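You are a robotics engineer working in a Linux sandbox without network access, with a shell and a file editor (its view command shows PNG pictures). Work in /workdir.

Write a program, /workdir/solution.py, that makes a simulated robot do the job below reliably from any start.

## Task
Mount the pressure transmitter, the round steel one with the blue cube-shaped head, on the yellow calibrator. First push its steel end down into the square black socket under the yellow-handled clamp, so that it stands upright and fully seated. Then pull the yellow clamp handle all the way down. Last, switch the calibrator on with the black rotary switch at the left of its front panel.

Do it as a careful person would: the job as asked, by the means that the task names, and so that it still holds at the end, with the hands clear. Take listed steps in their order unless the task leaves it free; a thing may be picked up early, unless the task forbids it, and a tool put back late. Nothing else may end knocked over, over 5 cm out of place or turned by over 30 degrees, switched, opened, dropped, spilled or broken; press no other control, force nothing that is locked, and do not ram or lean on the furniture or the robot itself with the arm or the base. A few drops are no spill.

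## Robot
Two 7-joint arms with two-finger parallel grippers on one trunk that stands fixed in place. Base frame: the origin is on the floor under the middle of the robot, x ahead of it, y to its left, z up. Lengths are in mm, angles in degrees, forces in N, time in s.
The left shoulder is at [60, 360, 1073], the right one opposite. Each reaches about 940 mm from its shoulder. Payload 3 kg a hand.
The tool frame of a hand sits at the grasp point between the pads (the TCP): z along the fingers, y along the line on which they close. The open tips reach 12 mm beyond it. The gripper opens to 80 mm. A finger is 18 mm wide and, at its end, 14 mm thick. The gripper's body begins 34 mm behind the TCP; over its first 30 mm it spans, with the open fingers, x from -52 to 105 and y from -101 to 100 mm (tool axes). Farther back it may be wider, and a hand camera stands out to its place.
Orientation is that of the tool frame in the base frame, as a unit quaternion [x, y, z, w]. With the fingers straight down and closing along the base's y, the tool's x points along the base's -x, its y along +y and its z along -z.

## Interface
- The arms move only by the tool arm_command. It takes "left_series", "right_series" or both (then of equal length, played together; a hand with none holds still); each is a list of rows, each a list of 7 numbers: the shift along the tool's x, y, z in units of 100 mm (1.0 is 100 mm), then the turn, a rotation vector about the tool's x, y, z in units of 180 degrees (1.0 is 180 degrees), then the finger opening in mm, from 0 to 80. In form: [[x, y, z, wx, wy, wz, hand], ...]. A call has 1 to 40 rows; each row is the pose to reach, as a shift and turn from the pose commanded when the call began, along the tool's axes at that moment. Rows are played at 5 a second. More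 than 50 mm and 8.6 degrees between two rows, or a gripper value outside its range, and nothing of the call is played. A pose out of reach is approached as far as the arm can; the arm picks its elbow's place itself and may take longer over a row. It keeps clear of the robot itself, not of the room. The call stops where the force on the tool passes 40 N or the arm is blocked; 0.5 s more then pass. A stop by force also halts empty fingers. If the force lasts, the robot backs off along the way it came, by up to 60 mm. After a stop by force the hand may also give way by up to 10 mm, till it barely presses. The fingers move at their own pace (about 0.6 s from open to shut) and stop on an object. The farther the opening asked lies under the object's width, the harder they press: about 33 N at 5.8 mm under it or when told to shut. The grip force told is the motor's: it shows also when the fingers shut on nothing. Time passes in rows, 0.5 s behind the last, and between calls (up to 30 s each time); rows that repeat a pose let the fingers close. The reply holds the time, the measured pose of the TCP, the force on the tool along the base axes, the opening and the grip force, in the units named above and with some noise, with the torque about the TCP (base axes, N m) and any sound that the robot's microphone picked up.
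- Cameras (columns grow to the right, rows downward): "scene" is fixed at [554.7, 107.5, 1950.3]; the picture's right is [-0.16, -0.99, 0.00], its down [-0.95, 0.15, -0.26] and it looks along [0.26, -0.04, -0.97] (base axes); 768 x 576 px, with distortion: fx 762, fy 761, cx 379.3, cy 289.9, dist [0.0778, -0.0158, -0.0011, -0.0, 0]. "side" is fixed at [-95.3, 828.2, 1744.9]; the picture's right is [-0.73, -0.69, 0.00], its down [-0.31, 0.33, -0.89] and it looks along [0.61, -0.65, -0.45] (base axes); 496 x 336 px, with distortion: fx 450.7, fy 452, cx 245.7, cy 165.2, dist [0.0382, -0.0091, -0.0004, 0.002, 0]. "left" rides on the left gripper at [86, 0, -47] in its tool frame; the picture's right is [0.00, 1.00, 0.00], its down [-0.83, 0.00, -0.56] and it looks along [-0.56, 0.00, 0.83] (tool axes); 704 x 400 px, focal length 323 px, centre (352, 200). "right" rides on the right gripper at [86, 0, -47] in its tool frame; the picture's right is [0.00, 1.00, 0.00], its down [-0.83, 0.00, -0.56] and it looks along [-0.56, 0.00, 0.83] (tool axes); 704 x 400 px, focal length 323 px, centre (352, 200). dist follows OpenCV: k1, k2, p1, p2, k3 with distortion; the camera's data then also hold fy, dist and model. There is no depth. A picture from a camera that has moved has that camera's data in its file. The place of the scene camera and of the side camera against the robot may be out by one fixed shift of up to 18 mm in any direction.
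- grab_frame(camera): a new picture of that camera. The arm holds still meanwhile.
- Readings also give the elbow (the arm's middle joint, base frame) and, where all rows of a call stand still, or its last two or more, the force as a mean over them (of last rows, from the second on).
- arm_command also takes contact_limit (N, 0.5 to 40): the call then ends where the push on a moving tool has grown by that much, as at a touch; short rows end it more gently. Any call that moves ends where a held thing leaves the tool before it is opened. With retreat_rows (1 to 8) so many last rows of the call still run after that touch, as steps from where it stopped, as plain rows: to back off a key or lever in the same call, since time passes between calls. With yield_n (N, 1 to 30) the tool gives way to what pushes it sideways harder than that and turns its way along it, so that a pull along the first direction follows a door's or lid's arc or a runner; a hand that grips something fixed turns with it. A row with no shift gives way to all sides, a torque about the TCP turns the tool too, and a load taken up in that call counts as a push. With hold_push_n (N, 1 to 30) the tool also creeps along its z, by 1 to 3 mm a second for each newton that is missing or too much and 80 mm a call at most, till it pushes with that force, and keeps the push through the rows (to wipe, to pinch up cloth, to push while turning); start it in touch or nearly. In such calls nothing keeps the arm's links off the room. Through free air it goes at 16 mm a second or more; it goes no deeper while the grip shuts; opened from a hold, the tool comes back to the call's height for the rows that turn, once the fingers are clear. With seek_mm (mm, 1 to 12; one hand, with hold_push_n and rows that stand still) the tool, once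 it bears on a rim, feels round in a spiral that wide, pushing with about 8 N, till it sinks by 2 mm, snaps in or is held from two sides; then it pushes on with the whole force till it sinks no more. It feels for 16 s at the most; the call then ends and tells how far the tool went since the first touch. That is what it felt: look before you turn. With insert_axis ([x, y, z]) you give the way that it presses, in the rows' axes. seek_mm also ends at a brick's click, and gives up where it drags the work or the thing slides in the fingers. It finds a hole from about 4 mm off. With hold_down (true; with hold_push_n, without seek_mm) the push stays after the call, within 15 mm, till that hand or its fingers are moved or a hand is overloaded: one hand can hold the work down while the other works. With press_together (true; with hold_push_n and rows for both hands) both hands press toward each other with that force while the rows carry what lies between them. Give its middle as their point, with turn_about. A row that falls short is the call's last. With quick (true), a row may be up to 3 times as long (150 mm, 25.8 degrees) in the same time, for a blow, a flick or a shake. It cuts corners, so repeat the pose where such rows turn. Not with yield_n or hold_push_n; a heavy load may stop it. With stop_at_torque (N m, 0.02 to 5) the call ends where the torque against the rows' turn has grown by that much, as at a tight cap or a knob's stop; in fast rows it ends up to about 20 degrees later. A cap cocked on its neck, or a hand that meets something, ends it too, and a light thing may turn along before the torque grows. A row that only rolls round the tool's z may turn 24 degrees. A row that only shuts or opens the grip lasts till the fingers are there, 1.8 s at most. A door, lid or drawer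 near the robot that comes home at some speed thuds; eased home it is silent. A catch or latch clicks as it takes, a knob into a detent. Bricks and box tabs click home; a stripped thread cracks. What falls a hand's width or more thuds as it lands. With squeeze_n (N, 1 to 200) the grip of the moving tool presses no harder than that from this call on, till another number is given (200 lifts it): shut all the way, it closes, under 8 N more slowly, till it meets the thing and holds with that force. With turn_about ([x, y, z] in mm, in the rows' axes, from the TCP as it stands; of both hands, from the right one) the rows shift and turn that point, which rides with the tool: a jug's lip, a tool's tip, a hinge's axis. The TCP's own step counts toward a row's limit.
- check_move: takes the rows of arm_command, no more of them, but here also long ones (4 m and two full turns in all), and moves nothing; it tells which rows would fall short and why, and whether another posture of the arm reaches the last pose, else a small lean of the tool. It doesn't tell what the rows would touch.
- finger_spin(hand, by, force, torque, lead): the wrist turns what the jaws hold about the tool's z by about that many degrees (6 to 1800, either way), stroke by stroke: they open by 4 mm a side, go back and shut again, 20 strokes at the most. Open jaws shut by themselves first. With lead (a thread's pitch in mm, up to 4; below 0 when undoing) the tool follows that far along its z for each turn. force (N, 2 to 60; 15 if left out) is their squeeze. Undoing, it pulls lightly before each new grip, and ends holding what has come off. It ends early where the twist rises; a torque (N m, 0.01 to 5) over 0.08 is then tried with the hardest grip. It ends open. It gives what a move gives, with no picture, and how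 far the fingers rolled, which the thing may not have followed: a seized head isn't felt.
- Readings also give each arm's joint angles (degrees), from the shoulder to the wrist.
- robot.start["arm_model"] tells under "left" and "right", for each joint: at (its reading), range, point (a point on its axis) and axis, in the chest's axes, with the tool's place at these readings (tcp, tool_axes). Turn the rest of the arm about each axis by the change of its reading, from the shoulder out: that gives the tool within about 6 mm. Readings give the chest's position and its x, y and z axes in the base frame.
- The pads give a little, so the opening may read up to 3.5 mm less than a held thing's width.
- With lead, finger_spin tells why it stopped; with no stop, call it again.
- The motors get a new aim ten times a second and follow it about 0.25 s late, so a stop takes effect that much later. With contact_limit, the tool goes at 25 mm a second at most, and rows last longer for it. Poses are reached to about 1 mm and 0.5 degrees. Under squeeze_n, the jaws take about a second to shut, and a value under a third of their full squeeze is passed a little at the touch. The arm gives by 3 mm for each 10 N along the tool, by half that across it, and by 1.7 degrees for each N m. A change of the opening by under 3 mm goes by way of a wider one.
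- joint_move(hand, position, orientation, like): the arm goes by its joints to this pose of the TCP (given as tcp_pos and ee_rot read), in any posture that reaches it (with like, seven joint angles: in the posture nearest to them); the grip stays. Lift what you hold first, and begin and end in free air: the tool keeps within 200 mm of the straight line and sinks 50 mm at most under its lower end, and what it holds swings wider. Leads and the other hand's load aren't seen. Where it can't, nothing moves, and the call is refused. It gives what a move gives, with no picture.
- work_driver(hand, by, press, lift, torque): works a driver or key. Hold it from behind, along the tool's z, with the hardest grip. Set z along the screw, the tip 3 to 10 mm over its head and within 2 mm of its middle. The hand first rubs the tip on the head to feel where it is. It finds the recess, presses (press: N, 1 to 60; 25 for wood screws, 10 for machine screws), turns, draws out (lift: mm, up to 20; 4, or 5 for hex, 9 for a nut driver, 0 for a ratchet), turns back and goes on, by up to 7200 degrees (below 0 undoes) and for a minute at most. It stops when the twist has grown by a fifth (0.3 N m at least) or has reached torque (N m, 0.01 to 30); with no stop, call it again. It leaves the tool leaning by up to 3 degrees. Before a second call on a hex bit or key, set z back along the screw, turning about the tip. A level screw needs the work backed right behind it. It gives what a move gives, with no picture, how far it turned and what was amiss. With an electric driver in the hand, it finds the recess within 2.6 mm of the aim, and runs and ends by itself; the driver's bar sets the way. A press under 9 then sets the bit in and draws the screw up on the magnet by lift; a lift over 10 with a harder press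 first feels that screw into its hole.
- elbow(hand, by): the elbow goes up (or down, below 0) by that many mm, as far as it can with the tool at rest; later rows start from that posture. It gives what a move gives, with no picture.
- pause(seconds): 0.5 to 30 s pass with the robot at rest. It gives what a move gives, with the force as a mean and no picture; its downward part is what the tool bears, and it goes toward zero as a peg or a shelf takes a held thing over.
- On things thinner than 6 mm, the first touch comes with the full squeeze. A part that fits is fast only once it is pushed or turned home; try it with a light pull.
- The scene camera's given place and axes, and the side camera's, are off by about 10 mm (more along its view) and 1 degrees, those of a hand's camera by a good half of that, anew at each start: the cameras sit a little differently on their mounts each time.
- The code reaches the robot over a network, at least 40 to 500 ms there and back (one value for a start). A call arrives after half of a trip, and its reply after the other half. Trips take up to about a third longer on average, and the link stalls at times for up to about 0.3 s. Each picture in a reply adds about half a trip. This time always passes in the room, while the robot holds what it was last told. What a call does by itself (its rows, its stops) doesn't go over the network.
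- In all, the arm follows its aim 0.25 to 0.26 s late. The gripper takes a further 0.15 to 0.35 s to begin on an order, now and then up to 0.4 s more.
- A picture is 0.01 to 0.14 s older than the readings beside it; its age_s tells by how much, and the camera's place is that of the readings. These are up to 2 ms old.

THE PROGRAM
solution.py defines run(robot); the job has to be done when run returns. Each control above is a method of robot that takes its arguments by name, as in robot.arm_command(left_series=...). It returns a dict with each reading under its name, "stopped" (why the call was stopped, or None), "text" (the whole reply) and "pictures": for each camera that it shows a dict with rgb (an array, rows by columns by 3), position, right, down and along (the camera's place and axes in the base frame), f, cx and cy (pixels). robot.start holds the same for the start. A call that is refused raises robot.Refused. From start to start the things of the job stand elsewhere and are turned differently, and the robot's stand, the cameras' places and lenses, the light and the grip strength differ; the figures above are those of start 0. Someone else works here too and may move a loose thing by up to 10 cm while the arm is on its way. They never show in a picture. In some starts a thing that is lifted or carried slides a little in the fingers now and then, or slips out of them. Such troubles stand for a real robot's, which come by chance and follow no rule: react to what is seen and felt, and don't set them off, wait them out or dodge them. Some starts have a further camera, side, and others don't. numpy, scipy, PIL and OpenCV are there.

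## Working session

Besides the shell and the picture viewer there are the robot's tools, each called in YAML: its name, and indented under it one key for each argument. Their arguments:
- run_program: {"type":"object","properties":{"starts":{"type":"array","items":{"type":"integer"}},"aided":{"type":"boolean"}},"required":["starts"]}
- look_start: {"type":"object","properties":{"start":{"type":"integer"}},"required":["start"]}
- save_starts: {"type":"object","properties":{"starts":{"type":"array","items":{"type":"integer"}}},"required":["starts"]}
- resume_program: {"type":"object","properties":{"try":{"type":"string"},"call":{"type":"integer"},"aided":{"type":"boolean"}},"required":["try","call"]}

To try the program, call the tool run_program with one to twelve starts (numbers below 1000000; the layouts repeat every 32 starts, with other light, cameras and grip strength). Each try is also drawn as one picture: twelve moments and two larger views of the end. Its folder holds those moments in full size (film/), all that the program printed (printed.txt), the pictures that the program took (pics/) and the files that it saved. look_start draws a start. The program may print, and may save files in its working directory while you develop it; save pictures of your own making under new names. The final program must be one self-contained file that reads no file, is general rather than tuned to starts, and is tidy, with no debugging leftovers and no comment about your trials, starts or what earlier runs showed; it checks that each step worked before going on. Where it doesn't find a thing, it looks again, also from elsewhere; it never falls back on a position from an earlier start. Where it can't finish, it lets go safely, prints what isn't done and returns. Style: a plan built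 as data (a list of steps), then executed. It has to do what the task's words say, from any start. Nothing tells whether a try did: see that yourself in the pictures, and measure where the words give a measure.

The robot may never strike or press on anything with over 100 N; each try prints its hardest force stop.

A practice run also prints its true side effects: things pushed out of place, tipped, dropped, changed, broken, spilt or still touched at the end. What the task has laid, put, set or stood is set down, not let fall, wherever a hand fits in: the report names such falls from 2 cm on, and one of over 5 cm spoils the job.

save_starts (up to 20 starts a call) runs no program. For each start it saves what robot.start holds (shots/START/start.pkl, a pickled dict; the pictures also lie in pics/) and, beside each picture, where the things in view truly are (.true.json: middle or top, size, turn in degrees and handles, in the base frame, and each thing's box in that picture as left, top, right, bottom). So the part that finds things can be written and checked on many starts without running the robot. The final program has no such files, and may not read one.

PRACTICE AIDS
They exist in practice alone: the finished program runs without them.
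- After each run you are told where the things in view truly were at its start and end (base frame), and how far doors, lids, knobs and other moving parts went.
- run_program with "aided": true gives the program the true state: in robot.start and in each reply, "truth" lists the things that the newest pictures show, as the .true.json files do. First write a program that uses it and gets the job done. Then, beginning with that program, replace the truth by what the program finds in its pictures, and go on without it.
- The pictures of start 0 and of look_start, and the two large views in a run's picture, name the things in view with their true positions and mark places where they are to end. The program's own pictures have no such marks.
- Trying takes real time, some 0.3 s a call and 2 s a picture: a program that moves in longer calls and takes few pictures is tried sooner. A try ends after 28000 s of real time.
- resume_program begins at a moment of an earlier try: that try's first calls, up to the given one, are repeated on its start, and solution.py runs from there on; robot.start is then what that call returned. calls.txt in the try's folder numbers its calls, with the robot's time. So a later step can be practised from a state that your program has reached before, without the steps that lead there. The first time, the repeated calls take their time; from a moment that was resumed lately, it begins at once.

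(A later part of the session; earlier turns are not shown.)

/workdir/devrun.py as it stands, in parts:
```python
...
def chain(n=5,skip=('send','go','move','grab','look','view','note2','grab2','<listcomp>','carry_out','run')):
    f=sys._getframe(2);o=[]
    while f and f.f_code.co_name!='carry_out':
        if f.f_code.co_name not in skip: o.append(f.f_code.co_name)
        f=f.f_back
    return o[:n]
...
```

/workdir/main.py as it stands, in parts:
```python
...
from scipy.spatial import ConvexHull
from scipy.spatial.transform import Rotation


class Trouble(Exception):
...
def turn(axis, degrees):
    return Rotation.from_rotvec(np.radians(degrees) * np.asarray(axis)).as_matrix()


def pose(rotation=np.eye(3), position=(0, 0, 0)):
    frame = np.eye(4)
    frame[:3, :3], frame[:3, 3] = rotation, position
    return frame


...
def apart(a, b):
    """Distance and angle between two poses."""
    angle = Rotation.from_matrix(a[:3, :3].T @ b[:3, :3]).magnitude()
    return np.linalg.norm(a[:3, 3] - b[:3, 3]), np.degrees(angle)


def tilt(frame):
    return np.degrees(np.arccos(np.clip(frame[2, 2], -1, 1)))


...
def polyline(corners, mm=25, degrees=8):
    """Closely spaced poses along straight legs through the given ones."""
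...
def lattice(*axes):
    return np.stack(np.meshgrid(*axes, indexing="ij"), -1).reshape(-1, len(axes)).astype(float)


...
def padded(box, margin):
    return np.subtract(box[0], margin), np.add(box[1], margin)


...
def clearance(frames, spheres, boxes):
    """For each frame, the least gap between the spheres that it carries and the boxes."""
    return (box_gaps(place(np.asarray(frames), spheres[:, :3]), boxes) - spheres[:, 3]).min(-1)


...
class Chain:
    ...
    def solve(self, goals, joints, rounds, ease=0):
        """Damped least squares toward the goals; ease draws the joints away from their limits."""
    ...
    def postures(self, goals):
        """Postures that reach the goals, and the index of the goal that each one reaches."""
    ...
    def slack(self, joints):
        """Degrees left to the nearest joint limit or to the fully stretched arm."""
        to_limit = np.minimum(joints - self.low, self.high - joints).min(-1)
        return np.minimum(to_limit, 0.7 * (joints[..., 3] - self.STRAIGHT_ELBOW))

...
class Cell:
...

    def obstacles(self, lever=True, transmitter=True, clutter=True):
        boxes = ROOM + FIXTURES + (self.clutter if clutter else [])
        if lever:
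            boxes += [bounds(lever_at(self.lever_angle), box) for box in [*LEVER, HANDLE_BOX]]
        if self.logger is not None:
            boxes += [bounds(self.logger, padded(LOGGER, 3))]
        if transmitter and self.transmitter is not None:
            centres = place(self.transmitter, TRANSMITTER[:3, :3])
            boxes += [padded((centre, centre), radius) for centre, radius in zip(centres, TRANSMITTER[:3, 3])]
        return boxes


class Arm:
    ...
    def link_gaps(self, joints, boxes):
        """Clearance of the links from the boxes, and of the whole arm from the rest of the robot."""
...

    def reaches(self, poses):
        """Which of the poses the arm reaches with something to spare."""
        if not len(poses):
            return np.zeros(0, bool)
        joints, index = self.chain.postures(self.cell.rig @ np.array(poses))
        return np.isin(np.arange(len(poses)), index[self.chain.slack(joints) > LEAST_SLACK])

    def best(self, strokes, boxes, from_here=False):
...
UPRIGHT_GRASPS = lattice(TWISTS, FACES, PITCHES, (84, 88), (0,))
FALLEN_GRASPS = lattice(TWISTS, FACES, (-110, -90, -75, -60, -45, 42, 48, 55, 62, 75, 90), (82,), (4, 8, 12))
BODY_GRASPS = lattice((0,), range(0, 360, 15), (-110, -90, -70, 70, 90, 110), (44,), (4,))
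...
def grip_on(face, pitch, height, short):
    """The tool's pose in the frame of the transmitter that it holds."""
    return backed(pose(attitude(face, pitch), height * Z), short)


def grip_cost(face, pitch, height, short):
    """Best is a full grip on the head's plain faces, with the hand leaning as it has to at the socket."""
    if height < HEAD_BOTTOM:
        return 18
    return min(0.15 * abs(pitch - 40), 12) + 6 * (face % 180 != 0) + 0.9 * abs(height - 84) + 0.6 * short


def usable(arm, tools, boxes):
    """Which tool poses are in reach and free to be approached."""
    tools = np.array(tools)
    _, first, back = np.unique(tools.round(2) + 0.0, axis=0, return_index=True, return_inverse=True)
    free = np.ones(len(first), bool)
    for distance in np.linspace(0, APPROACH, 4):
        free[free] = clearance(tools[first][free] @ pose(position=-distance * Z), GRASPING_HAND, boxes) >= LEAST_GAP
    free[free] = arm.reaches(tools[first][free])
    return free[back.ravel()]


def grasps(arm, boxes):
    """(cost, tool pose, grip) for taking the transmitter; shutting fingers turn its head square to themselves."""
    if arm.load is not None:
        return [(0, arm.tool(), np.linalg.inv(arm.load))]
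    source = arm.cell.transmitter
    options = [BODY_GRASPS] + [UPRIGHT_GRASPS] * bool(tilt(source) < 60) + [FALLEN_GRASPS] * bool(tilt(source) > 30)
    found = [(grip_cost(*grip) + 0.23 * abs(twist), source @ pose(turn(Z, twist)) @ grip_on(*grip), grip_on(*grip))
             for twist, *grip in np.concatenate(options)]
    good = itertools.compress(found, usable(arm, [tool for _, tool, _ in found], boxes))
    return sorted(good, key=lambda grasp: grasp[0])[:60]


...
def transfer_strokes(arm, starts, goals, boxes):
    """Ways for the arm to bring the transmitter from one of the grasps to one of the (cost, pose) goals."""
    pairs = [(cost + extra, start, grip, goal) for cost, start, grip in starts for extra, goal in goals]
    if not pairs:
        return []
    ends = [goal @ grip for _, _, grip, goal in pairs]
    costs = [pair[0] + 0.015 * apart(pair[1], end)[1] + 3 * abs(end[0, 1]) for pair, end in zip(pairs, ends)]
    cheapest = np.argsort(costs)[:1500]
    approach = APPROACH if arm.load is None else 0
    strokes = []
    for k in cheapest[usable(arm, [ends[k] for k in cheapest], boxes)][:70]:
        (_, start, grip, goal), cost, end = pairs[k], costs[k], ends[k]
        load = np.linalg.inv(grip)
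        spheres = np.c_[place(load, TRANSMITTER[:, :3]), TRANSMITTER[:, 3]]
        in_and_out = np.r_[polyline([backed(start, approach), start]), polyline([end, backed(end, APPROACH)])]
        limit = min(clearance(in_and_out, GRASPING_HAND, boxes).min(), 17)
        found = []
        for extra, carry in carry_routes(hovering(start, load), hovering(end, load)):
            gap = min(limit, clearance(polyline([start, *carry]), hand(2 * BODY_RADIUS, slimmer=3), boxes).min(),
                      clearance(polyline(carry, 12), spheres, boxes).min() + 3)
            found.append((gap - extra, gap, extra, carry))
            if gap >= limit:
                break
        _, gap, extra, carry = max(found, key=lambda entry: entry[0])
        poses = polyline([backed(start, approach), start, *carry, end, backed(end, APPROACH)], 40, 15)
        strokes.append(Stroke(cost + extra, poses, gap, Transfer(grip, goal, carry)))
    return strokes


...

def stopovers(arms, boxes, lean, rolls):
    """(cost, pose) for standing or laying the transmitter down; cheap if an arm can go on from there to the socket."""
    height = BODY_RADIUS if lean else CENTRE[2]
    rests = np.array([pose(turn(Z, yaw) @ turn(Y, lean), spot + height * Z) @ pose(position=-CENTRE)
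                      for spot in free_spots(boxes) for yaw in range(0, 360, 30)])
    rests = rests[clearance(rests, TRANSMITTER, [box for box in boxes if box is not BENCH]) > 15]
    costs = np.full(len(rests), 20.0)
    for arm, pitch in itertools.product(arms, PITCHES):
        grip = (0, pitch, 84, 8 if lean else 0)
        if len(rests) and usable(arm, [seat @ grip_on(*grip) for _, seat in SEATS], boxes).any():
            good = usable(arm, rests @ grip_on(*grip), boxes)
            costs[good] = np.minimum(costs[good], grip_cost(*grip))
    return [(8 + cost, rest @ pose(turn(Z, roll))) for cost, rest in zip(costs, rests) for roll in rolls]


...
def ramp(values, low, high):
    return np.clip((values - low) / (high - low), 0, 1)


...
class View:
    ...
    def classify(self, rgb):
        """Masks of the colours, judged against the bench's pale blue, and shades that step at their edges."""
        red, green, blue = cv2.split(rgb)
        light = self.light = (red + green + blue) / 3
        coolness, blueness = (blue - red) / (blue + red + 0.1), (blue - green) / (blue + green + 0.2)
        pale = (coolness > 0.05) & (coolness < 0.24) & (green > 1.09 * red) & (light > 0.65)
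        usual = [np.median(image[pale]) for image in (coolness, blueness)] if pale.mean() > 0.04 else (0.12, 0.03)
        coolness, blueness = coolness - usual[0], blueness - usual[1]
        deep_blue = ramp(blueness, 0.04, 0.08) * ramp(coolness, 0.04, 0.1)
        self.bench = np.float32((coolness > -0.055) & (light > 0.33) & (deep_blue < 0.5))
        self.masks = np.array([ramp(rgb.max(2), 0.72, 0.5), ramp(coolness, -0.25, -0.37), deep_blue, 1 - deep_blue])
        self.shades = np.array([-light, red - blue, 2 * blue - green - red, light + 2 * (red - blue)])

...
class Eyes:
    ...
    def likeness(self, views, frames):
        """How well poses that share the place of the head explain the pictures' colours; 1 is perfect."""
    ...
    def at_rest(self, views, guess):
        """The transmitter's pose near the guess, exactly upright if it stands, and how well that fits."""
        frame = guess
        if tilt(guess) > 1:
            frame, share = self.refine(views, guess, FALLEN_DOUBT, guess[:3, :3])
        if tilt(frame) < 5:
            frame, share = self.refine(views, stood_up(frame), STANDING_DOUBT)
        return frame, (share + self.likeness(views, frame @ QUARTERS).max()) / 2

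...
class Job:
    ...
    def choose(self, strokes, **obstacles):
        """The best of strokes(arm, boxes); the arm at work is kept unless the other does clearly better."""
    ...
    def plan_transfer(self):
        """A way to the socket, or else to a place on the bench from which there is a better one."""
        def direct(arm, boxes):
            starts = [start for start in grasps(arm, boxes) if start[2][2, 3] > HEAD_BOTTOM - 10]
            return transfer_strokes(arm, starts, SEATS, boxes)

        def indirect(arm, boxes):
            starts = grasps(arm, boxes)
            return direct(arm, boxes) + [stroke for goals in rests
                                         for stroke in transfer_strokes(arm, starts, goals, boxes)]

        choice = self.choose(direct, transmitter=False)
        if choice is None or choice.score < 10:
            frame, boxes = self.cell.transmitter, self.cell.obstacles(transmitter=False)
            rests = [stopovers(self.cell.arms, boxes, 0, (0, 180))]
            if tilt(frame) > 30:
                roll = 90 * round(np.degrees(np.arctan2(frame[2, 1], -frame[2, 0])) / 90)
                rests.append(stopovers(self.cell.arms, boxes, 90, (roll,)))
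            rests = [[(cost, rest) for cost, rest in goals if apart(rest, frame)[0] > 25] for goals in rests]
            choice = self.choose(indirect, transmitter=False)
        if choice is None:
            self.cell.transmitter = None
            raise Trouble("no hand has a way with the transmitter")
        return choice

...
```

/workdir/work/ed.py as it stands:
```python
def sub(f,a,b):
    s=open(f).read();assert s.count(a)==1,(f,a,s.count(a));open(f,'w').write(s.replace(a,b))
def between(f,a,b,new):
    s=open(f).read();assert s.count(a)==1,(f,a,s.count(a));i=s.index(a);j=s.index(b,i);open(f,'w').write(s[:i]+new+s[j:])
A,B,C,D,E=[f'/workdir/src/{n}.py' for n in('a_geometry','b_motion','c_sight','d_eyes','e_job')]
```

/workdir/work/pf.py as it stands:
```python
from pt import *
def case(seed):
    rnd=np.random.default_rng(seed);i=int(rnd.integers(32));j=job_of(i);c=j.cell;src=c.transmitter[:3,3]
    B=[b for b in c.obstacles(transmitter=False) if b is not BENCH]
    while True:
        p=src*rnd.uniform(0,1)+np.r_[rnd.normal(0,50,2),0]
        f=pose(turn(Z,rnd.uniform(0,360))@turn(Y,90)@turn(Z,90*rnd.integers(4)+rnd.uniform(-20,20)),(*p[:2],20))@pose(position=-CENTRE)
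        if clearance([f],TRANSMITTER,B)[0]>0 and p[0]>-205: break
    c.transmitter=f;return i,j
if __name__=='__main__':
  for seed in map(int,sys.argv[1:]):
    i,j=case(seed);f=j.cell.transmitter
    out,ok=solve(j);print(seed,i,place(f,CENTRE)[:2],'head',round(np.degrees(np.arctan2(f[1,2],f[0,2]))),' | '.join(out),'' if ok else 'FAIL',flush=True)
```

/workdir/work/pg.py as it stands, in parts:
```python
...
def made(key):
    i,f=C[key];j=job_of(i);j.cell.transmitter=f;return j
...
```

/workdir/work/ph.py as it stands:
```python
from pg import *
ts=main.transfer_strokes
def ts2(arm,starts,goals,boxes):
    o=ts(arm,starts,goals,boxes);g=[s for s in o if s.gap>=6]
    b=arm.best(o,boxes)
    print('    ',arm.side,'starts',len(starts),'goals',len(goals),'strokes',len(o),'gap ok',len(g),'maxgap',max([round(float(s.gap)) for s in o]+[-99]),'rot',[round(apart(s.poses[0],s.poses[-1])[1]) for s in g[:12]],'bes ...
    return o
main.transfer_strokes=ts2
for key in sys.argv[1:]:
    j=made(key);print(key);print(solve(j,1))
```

```bash
cd /workdir && PYTHONPATH=work python - <<'EOF'
from ed import *
sub(C,"ramp(blueness, 0.04, 0.08) * ramp(coolness, 0.04, 0.1)","ramp(blueness, 0.04, 0.075) * ramp(coolness, 0, 0.05)")
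sub(D,"return frame, (share + self.likeness(views, frame @ QUARTERS).max()) / 2","return frame, max((share + self.likeness(views, frame @ QUARTERS).max()) / 2, share - 0.15)")
# planner
sub(B,'''    def reaches(self, poses):
        """Which of the poses the arm reaches with something to spare."""
        if not len(poses):
            return np.zeros(0, bool)
        joints, index = self.chain.postures(self.cell.rig @ np.array(poses))
        return np.isin(np.arange(len(poses)), index[self.chain.slack(joints) > LEAST_SLACK])
''','''    def reaches(self, poses, boxes):
        """Which of the poses the arm reaches with something to spare."""
        if not len(poses):
            return np.zeros(0, bool)
        joints, index = self.chain.postures(self.cell.rig @ np.array(poses))
        good = (self.chain.slack(joints) > LEAST_SLACK) & (self.link_gaps(joints, boxes) > LEAST_GAP)
        return np.isin(np.arange(len(poses)), index[good])
''')
sub(B,"arm.reaches(tools[first][free])","arm.reaches(tools[first][free], boxes)")
between(B,"FALLEN_GRASPS = ","SEATS = ",'''FALLEN_GRASPS = lattice(TWISTS, FACES, (*range(-120, -44, 15), 42, 48, 55, 62, 75, 90, 105), (82,), (4, 8, 12))
BODY_GRASPS = lattice((0,), range(0, 360, 15), (*range(-135, -59, 15), *range(60, 136, 15)), (12, 28, 44), (6,))
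''')
sub(B,'''        return 18
''','''        return 18 + 0.15 * abs(height - CENTRE[2]) + 0.05 * abs(abs(pitch) - 90)
''')
sub(B,'''    costs = [pair[0] + 0.015 * apart(pair[1], end)[1] + 3 * abs(end[0, 1]) for pair, end in zip(pairs, ends)]
    cheapest = np.argsort(costs)[:1500]
''','''    turns = [apart(pair[1], end)[1] for pair, end in zip(pairs, ends)]
    costs = [pair[0] + 0.015 * angle + 3 * abs(end[0, 1]) for pair, angle, end in zip(pairs, turns, ends)]
    likeliest = np.argsort(np.minimum(rankdata(costs), 3 * rankdata(turns)))[:1500]
''')
sub(B,"for k in cheapest[usable(arm, [ends[k] for k in cheapest], boxes)][:70]:","for k in likeliest[usable(arm, [ends[k] for k in likeliest], boxes)][:90]:")
sub(A,"from scipy.spatial.transform import Rotation\n","from scipy.spatial.transform import Rotation\nfrom scipy.stats import rankdata\n")
EOF
python -c "import build"; export OMP_NUM_THREADS=1; (python work/ph.py 017:104 017:113 017:118 016:104 017:116 > work/o1.txt 2>&1 & python work/ph.py seed0 seed1 seed9 seed18 > work/o2.txt 2>&1; wait); cat work/o1.txt work/o2.txt | grep -v 'starts 0'
```

```text
017:104
     right starts 13 goals 120 strokes 0 gap ok 0 maxgap -99 rot [] best None
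     right starts 13 goals 60 strokes 0 gap ok 0 maxgap -99 rot [] best None
     left starts 13 goals 120 strokes 0 gap ok 0 maxgap -99 rot [] best None
     left starts 13 goals 60 strokes 0 gap ok 0 maxgap -99 rot [] best None
(['NO WAY 4s'], False)
017:113
     left starts 3 goals 24 strokes 0 gap ok 0 maxgap -99 rot [] best None
     left starts 3 goals 24 strokes 0 gap ok 0 maxgap -99 rot [] best None
     left starts 9 goals 120 strokes 6 gap ok 0 maxgap 3 rot [] best None
     left starts 9 goals 60 strokes 90 gap ok 0 maxgap 3 rot [] best None
(['NO WAY 7s'], False)
017:118
     left starts 15 goals 120 strokes 0 gap ok 0 maxgap -99 rot [] best None
     left starts 15 goals 60 strokes 90 gap ok 90 maxgap 6 rot [80, 80, 105, 105, 105, 105, 105, 105, 105, 105, 105, 105] best None
(['NO WAY 5s'], False)
016:104
     right starts 26 goals 24 strokes 90 gap ok 90 maxgap 13 rot [144, 137, 151, 131, 158, 126, 144, 122, 144, 166, 118, 137] best 12
(['r sc 12 gap 7 cost 18 grip p62 h84 -> SEAT 3s'], True)
017:116
     right starts 12 goals 24 strokes 0 gap ok 0 maxgap -99 rot [] best None
     right starts 12 goals 24 strokes 0 gap ok 0 maxgap -99 rot [] best None
     right starts 52 goals 120 strokes 42 gap ok 42 maxgap 8 rot [126, 126, 126, 126, 126, 126, 137, 137, 137, 137, 118, 118] best -3
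     right starts 52 goals 60 strokes 90 gap ok 79 maxgap 16 rot [90, 95, 90, 90, 90, 90, 90, 90, 90, 95, 95, 95] best 3
(['r sc 3 gap 15 cost 35 grip p75 h46 -> [-150.  150.   20.] t90 8s'], False)
seed0
     right starts 2 goals 120 strokes 0 gap ok 0 maxgap -99 rot [] best None
     right starts 2 goals 60 strokes 0 gap ok 0 maxgap -99 rot [] best None
(['NO WAY 3s'], False)
seed1
     left starts 1 goals 24 strokes 7 gap ok 0 maxgap -3 rot [] best None
     left starts 1 goals 24 strokes 7 gap ok 0 maxgap -3 rot [] best None
     left starts 23 goals 120 strokes 25 gap ok 0 maxgap 0 rot [] best None
     left starts 23 goals 55 strokes 90 gap ok 90 maxgap 14 rot [10, 10, 20, 20, 10, 10, 10, 10, 170, 170, 170, 170] best -1
     right starts 10 goals 120 strokes 0 gap ok 0 maxgap -99 rot [] best None
     right starts 10 goals 55 strokes 90 gap ok 90 maxgap 14 rot [10, 10, 10, 10, 10, 20, 20, 10, 10, 20, 20, 20] best -1
(['l sc -1 gap 14 cost 37 grip p75 h14 -> [-150.  150.   20.] t90 11s'], False)
seed9
     right starts 18 goals 24 strokes 90 gap ok 0 maxgap 3 rot [] best None
     right starts 18 goals 24 strokes 90 gap ok 0 maxgap 3 rot [] best None
     right starts 18 goals 120 strokes 90 gap ok 0 maxgap 5 rot [] best None
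     right starts 18 goals 60 strokes 90 gap ok 0 maxgap 5 rot [] best None
(['NO WAY 21s'], False)
seed18
     left starts 6 goals 24 strokes 0 gap ok 0 maxgap -99 rot [] best None
     left starts 6 goals 24 strokes 0 gap ok 0 maxgap -99 rot [] best None
     left starts 35 goals 120 strokes 6 gap ok 6 maxgap 8 rot [90, 90, 90, 90, 90, 90] best -21
     left starts 35 goals 60 strokes 90 gap ok 90 maxgap 15 rot [11, 11, 169, 169, 11, 11, 169, 169, 11, 11, 139, 139] best -7
(['l sc -7 gap 15 cost 37 grip p90 h28 -> [-150.    0.   20.] t90 7s'], False)
```

```bash
cd /workdir && PYTHONPATH=work python - <<'EOF'
from ed import *
between(B,"    pairs = [(cost + extra, start, grip, goal)","        load = np.linalg.inv(grip)",'''    if not starts or not goals:
        return []
    (grasp_costs, tools, grips), (goal_costs, rests) = map(np.array, zip(*starts)), map(np.array, zip(*goals))
    first, last = np.indices((len(starts), len(goals))).reshape(2, -1)
    ends = rests[last] @ grips[first]
    turns = apart(tools[first], ends)[1]
    costs = grasp_costs[first] + goal_costs[last] + 0.015 * turns + 3 * np.abs(ends[:, 0, 1])
    ranked = np.argsort(np.minimum(rankdata(costs), 3 * rankdata(turns)))
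    ranked = ranked[clearance(ends[ranked], GRASPING_HAND[::8], [BENCH]) > 0][:1500]
    approach = APPROACH if arm.load is None else 0
    strokes = []
    for k in ranked[usable(arm, ends[ranked], boxes)][:90]:
        start, grip, goal, end = tools[first[k]], grips[first[k]], rests[last[k]], ends[k]
''')
sub(B,"clearance(polyline(carry, 12), spheres, boxes)","clearance(polyline(carry, 12)[1:], spheres, boxes)")
sub(B,"strokes.append(Stroke(cost + extra, poses, gap, Transfer(grip, goal, carry)))","strokes.append(Stroke(costs[k] + extra, poses, gap, Transfer(grip, goal, carry)))")
sub(B,'''    tools = np.array(tools)
    _, first, back''','''    _, first, back''')
sub(B,"usable(arm, [tool for _, tool, _ in found], boxes)","usable(arm, np.array([tool for _, tool, _ in found]), boxes)")
sub(B,"usable(arm, [seat @ grip_on(*grip) for _, seat in SEATS], boxes)","usable(arm, np.array([seat @ grip_on(*grip) for _, seat in SEATS]), boxes)")
sub(B,'''    return [(8 + cost, rest @ pose(turn(Z, roll))) for cost, rest in zip(costs, rests) for roll in rolls]''',
'''    return [(8 + cost + 3 * (roll % 90 != 0), rest @ pose(turn(Z, roll)))
            for cost, rest in zip(costs, rests) for roll in (range(0, 360, 30) if lean else (0, 180))]''')
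sub(B,"def stopovers(arms, boxes, lean, rolls):","def stopovers(arms, boxes, lean):")
sub(A,'''    """Distance and angle between two poses."""
    angle = Rotation.from_matrix(a[:3, :3].T @ b[:3, :3]).magnitude()
    return np.linalg.norm(a[:3, 3] - b[:3, 3]), np.degrees(angle)
''','''    """Distance and angle between two poses, or between those of two stacks."""
    cosine = ((a[..., :3, :3] * b[..., :3, :3]).sum((-2, -1)) - 1) / 2
    return np.linalg.norm(a[..., :3, 3] - b[..., :3, 3], axis=-1), np.degrees(np.arccos(np.clip(cosine, -1, 1)))
''')
between(E,"            frame, boxes = self.cell.transmitter, self.cell.obstacles(transmitter=False)","        if choice is None:\n            self.cell.transmitter = None",'''            frame, boxes = self.cell.transmitter, self.cell.obstacles(transmitter=False)
            rests = [[goal for goal in stopovers(self.cell.arms, boxes, lean) if apart(goal[1], frame)[0] > 25]
                     for lean in ((0, 90) if tilt(frame) > 30 else (0,))]
            choice = self.choose(indirect, transmitter=False) or self.choose(indirect, transmitter=False, tight=4)
''')
sub(B,'''    def obstacles(self, lever=True, transmitter=True, clutter=True):
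        boxes = ROOM + FIXTURES + (self.clutter if clutter else [])
''','''    def obstacles(self, lever=True, transmitter=True, clutter=True, tight=0):
        """Boxes around all things; tight lets the hand come so much nearer to those that are fixed."""
        boxes = [padded(box, -tight) if tight else box for box in ROOM + FIXTURES] + (self.clutter if clutter else [])
''')
EOF
python -c "import build"; export OMP_NUM_THREADS=1; (python work/ph.py 017:104 017:113 017:118 016:104 017:116 > work/o1.txt 2>&1 & python work/ph.py seed0 seed1 seed9 seed18 > work/o2.txt 2>&1; wait); cat work/o1.txt work/o2.txt | grep -v 'starts 0'
```

```text
017:104
     right starts 13 goals 120 strokes 0 gap ok 0 maxgap -99 rot [] best None
     right starts 13 goals 720 strokes 90 gap ok 63 maxgap 10 rot [15, 15, 15, 15, 15, 15, 15, 15, 15, 15, 15, 15] best -10
     left starts 13 goals 120 strokes 0 gap ok 0 maxgap -99 rot [] best None
     left starts 13 goals 720 strokes 90 gap ok 62 maxgap 10 rot [15, 15, 15, 15, 15, 15, 15, 15, 15, 15, 15, 15] best -10
(['r sc -10 gap 10 cost 42 grip p120 h9 -> [-150.  150.   20.] t90 11s'], False)
017:113
     left starts 3 goals 24 strokes 0 gap ok 0 maxgap -99 rot [] best None
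     left starts 3 goals 24 strokes 0 gap ok 0 maxgap -99 rot [] best None
     left starts 9 goals 120 strokes 6 gap ok 6 maxgap 6 rot [56, 56, 56, 56, 56, 56] best -6
     left starts 9 goals 720 strokes 90 gap ok 78 maxgap 12 rot [58, 42, 42, 42, 42, 167, 167, 167, 167, 167, 42, 42] best -6
(['l sc -6 gap 6 cost 33 grip p90 h44 -> [-150.  150.   20.] t90 6s'], False)
017:118
     left starts 15 goals 120 strokes 0 gap ok 0 maxgap -99 rot [] best None
     left starts 15 goals 720 strokes 90 gap ok 90 maxgap 6 rot [80, 80, 28, 28, 28, 28, 28, 28, 28, 28, 28, 28] best None
     left starts 21 goals 120 strokes 0 gap ok 0 maxgap -99 rot [] best None
     left starts 21 goals 720 strokes 90 gap ok 90 maxgap 10 rot [80, 80, 105, 105, 105, 105, 105, 105, 105, 105, 105, 105] best None
     right starts 4 goals 120 strokes 0 gap ok 0 maxgap -99 rot [] best None
     right starts 4 goals 720 strokes 90 gap ok 67 maxgap 7 rot [39, 39, 39, 39, 39, 39, 39, 39, 39, 39, 91, 91] best -16
     right starts 4 goals 120 strokes 0 gap ok 0 maxgap -99 rot [] best None
     right starts 4 goals 720 strokes 90 gap ok 67 maxgap 7 rot [39, 39, 39, 39, 39, 39, 39, 39, 39, 39, 91, 91] best -16
(['r sc -16 gap 7 cost 38 grip p120 h41 -> [-150.  150.   20.] t90 18s'], False)
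016:104
     right starts 26 goals 24 strokes 90 gap ok 90 maxgap 13 rot [144, 137, 151, 131, 158, 126, 144, 122, 144, 166, 118, 137] best 12
(['r sc 12 gap 7 cost 18 grip p62 h84 -> SEAT 2s'], True)
017:116
     right starts 12 goals 24 strokes 0 gap ok 0 maxgap -99 rot [] best None
     right starts 12 goals 24 strokes 0 gap ok 0 maxgap -99 rot [] best None
     right starts 52 goals 120 strokes 90 gap ok 90 maxgap 11 rot [126, 126, 126, 126, 126, 126, 137, 137, 137, 137, 118, 118] best -3
     right starts 52 goals 720 strokes 90 gap ok 74 maxgap 16 rot [90, 95, 26, 26, 26, 26, 26, 26, 26, 26, 26, 26] best 1
(['r sc 1 gap 14 cost 36 grip p75 h46 -> [-150.    0.   20.] t90 8s'], False)
seed0
     right starts 2 goals 120 strokes 0 gap ok 0 maxgap -99 rot [] best None
     right starts 2 goals 720 strokes 90 gap ok 0 maxgap 4 rot [] best None
     right starts 13 goals 120 strokes 0 gap ok 0 maxgap -99 rot [] best None
     right starts 13 goals 720 strokes 90 gap ok 63 maxgap 10 rot [157, 12, 12, 12, 12, 12, 12, 12, 12, 12, 12, 12] best -11
(['r sc -11 gap 7 cost 40 grip p120 h25 -> [-150.  150.   20.] t90 12s'], False)
seed1
     left starts 1 goals 24 strokes 7 gap ok 0 maxgap -3 rot [] best None
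     left starts 1 goals 24 strokes 7 gap ok 0 maxgap -3 rot [] best None
     left starts 23 goals 120 strokes 52 gap ok 0 maxgap 0 rot [] best None
     left starts 23 goals 660 strokes 90 gap ok 90 maxgap 16 rot [10, 10, 20, 20, 10, 10, 10, 10, 10, 10, 10, 10] best 2
     right starts 10 goals 120 strokes 0 gap ok 0 maxgap -99 rot [] best None
     right starts 10 goals 660 strokes 90 gap ok 90 maxgap 14 rot [10, 10, 10, 10, 10, 10, 10, 10, 10, 10, 10, 10] best -1
(['l sc 2 gap 16 cost 37 grip p90 h12 -> [-150.  150.   20.] t90 10s'], False)
seed9
     right starts 18 goals 24 strokes 90 gap ok 0 maxgap 3 rot [] best None
     right starts 18 goals 24 strokes 90 gap ok 0 maxgap 3 rot [] best None
     right starts 18 goals 120 strokes 90 gap ok 0 maxgap 5 rot [] best None
     right starts 18 goals 720 strokes 90 gap ok 0 maxgap 6 rot [] best None
     right starts 27 goals 24 strokes 90 gap ok 70 maxgap 9 rot [162, 152, 162, 173, 152, 173, 162, 142, 162, 132, 152, 176] best 17
     right starts 29 goals 120 strokes 90 gap ok 88 maxgap 10 rot [93, 93, 93, 93, 93, 93, 93, 93, 162, 162, 162, 162] best 9
     right starts 29 goals 720 strokes 90 gap ok 90 maxgap 12 rot [23, 23, 23, 23, 23, 23, 23, 23, 23, 23, 8, 8] best 11
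(['r sc 17 gap 6 cost 11 grip p42 h85 -> SEAT 32s'], True)
seed18
     left starts 6 goals 24 strokes 0 gap ok 0 maxgap -99 rot [] best None
     left starts 6 goals 24 strokes 0 gap ok 0 maxgap -99 rot [] best None
     left starts 35 goals 120 strokes 6 gap ok 6 maxgap 8 rot [90, 90, 90, 90, 90, 90] best -21
     left starts 35 goals 720 strokes 90 gap ok 90 maxgap 15 rot [11, 11, 11, 11, 11, 11, 11, 11, 11, 11, 169, 169] best -14
(['l sc -14 gap 8 cost 36 grip p120 h41 -> [-150.   50.   20.] t90 5s'], False)
```

```bash
cd /workdir && export OMP_NUM_THREADS=1; cat > work/pj.py <<'EOF'
from pg import *
for key in sys.argv[1:]:
    j=made(key) if key in C else case(int(key))[1];out,ok=solve(j,5);print(key,' | '.join(re.sub(r'gap|cost|grip| ',' ',o).replace('  ',' ') for o in out),'' if ok else 'FAIL',flush=True)
EOF
(python work/pj.py 017:104 017:113 017:118 017:116 $(seq 0 17) > work/o1.txt 2>&1 & python work/pj.py $(seq 18 39) > work/o2.txt 2>&1; wait); cat work/o1.txt work/o2.txt | tr -s ' '
```

```text
017:104 r sc -10 10 42 p120 h9 -> [-150. 150. 20.] t90 9s | r sc 6 14 30 p60 h47 -> [-150. 50. 48.] t0 13s | r sc 34 16 4 p55 h84 -> SEAT 2s 
017:113 l sc -6 6 33 p90 h44 -> [-150. 150. 20.] t90 5s | l sc 16 10 13 p75 h83 -> SEAT 2s 
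017:118 r sc -16 7 38 p120 h41 -> [-150. 150. 20.] t90 14s | l sc 4 14 30 p60 h47 -> [-150. 50. 48.] t0 12s | l sc 29 14 5 p48 h84 -> SEAT 2s 
017:116 r sc 1 14 36 p75 h46 -> [-150. 0. 20.] t90 7s | r sc 21 17 19 p48 h90 -> SEAT 2s 
0 r sc -11 7 40 p120 h25 -> [-150. 150. 20.] t90 11s | r sc 6 14 30 p60 h47 -> [-150. 150. 48.] t0 12s | r sc 33 16 4 p55 h84 -> SEAT 2s 
1 l sc 2 16 37 p90 h12 -> [-150. 150. 20.] t90 10s | l sc 11 13 25 p75 h83 -> SEAT 3s 
2 l sc 15 9 17 p42 h91 -> SEAT 3s 
3 r sc 9 10 22 p75 h84 -> SEAT 14s 
4 l sc 10 10 23 p42 h91 -> SEAT 16s 
5 l sc 9 11 25 p90 h82 -> SEAT 13s 
6 l sc 19 10 11 p48 h87 -> SEAT 4s 
7 r sc 22 17 17 p48 h90 -> SEAT 7s 
8 l sc 12 7 17 p42 h85 -> SEAT 4s 
9 r sc 17 6 11 p42 h85 -> SEAT 32s 
10 r sc -1 9 32 p105 h80 -> [-150. 150. 20.] t90 6s | r sc 27 15 11 p48 h87 -> SEAT 2s 
11 l sc 15 10 18 p48 h87 -> SEAT 3s 
12 l sc 13 14 19 p42 h91 -> SEAT 5s 
13 l sc 19 16 14 p48 h90 -> SEAT 3s 
14 r sc 19 16 19 p48 h90 -> SEAT 5s 
15 r sc 21 14 15 p48 h87 -> SEAT 2s 
16 l sc 1 8 29 p105 h80 -> [-150. 100. 48.] t0 9s | l sc 35 17 3 p55 h84 -> SEAT 2s 
17 l sc 10 16 28 p90 h82 -> [-150. 150. 48.] t0 10s | r sc 33 14 1 p48 h84 -> SEAT 7s 
18 l sc -14 8 36 p120 h41 -> [-150. 50. 20.] t90 5s | l sc 13 15 17 p55 h87 -> SEAT 2s 
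19 l sc 10 8 18 p48 h87 -> SEAT 16s 
20 l sc 12 8 20 p42 h91 -> [-150. 100. 48.] t0 10s | l sc 17 8 8 p42 h84 -> SEAT 3s 
21 l sc 12 10 19 p55 h87 -> SEAT 2s 
22 r sc 2 15 34 p90 h44 -> [-150. 100. 20.] t90 5s | r sc 27 15 11 p48 h87 -> SEAT 2s 
23 r sc 4 9 23 p62 h88 -> [-150. 0. 48.] t0 9s | l sc 34 17 3 p55 h84 -> SEAT 5s 
24 r sc 19 11 13 p42 h88 -> SEAT 2s 
25 NO WAY 4s FAIL
26 r sc 19 8 11 p42 h85 -> SEAT 3s 
27 l sc 13 12 21 p48 h90 -> SEAT 3s 
28 l sc 11 11 20 p62 h86 -> SEAT 2s 
29 r sc 17 14 20 p48 h87 -> SEAT 3s 
30 l sc 11 10 17 p75 h83 -> SEAT 2s 
31 l sc 13 16 25 p48 h90 -> SEAT 3s 
32 l sc 11 10 15 p75 h83 -> SEAT 2s 
33 l sc -4 7 28 p62 h88 -> [-150. 100. 48.] t0 10s | l sc 28 14 3 p48 h84 -> SEAT 2s 
34 l sc 3 17 37 p90 h82 -> [-150. 150. 20.] t90 9s | l sc 11 13 25 p75 h83 -> SEAT 3s 
35 l sc 1 9 29 p90 h82 -> SEAT 8s 
36 r sc 12 10 21 p55 h89 -> SEAT 2s 
37 r sc 23 14 14 p62 h86 -> SEAT 5s 
38 l sc 7 11 17 p42 h91 -> SEAT 10s 
39 r sc 18 9 13 p42 h91 -> SEAT 2s 
```

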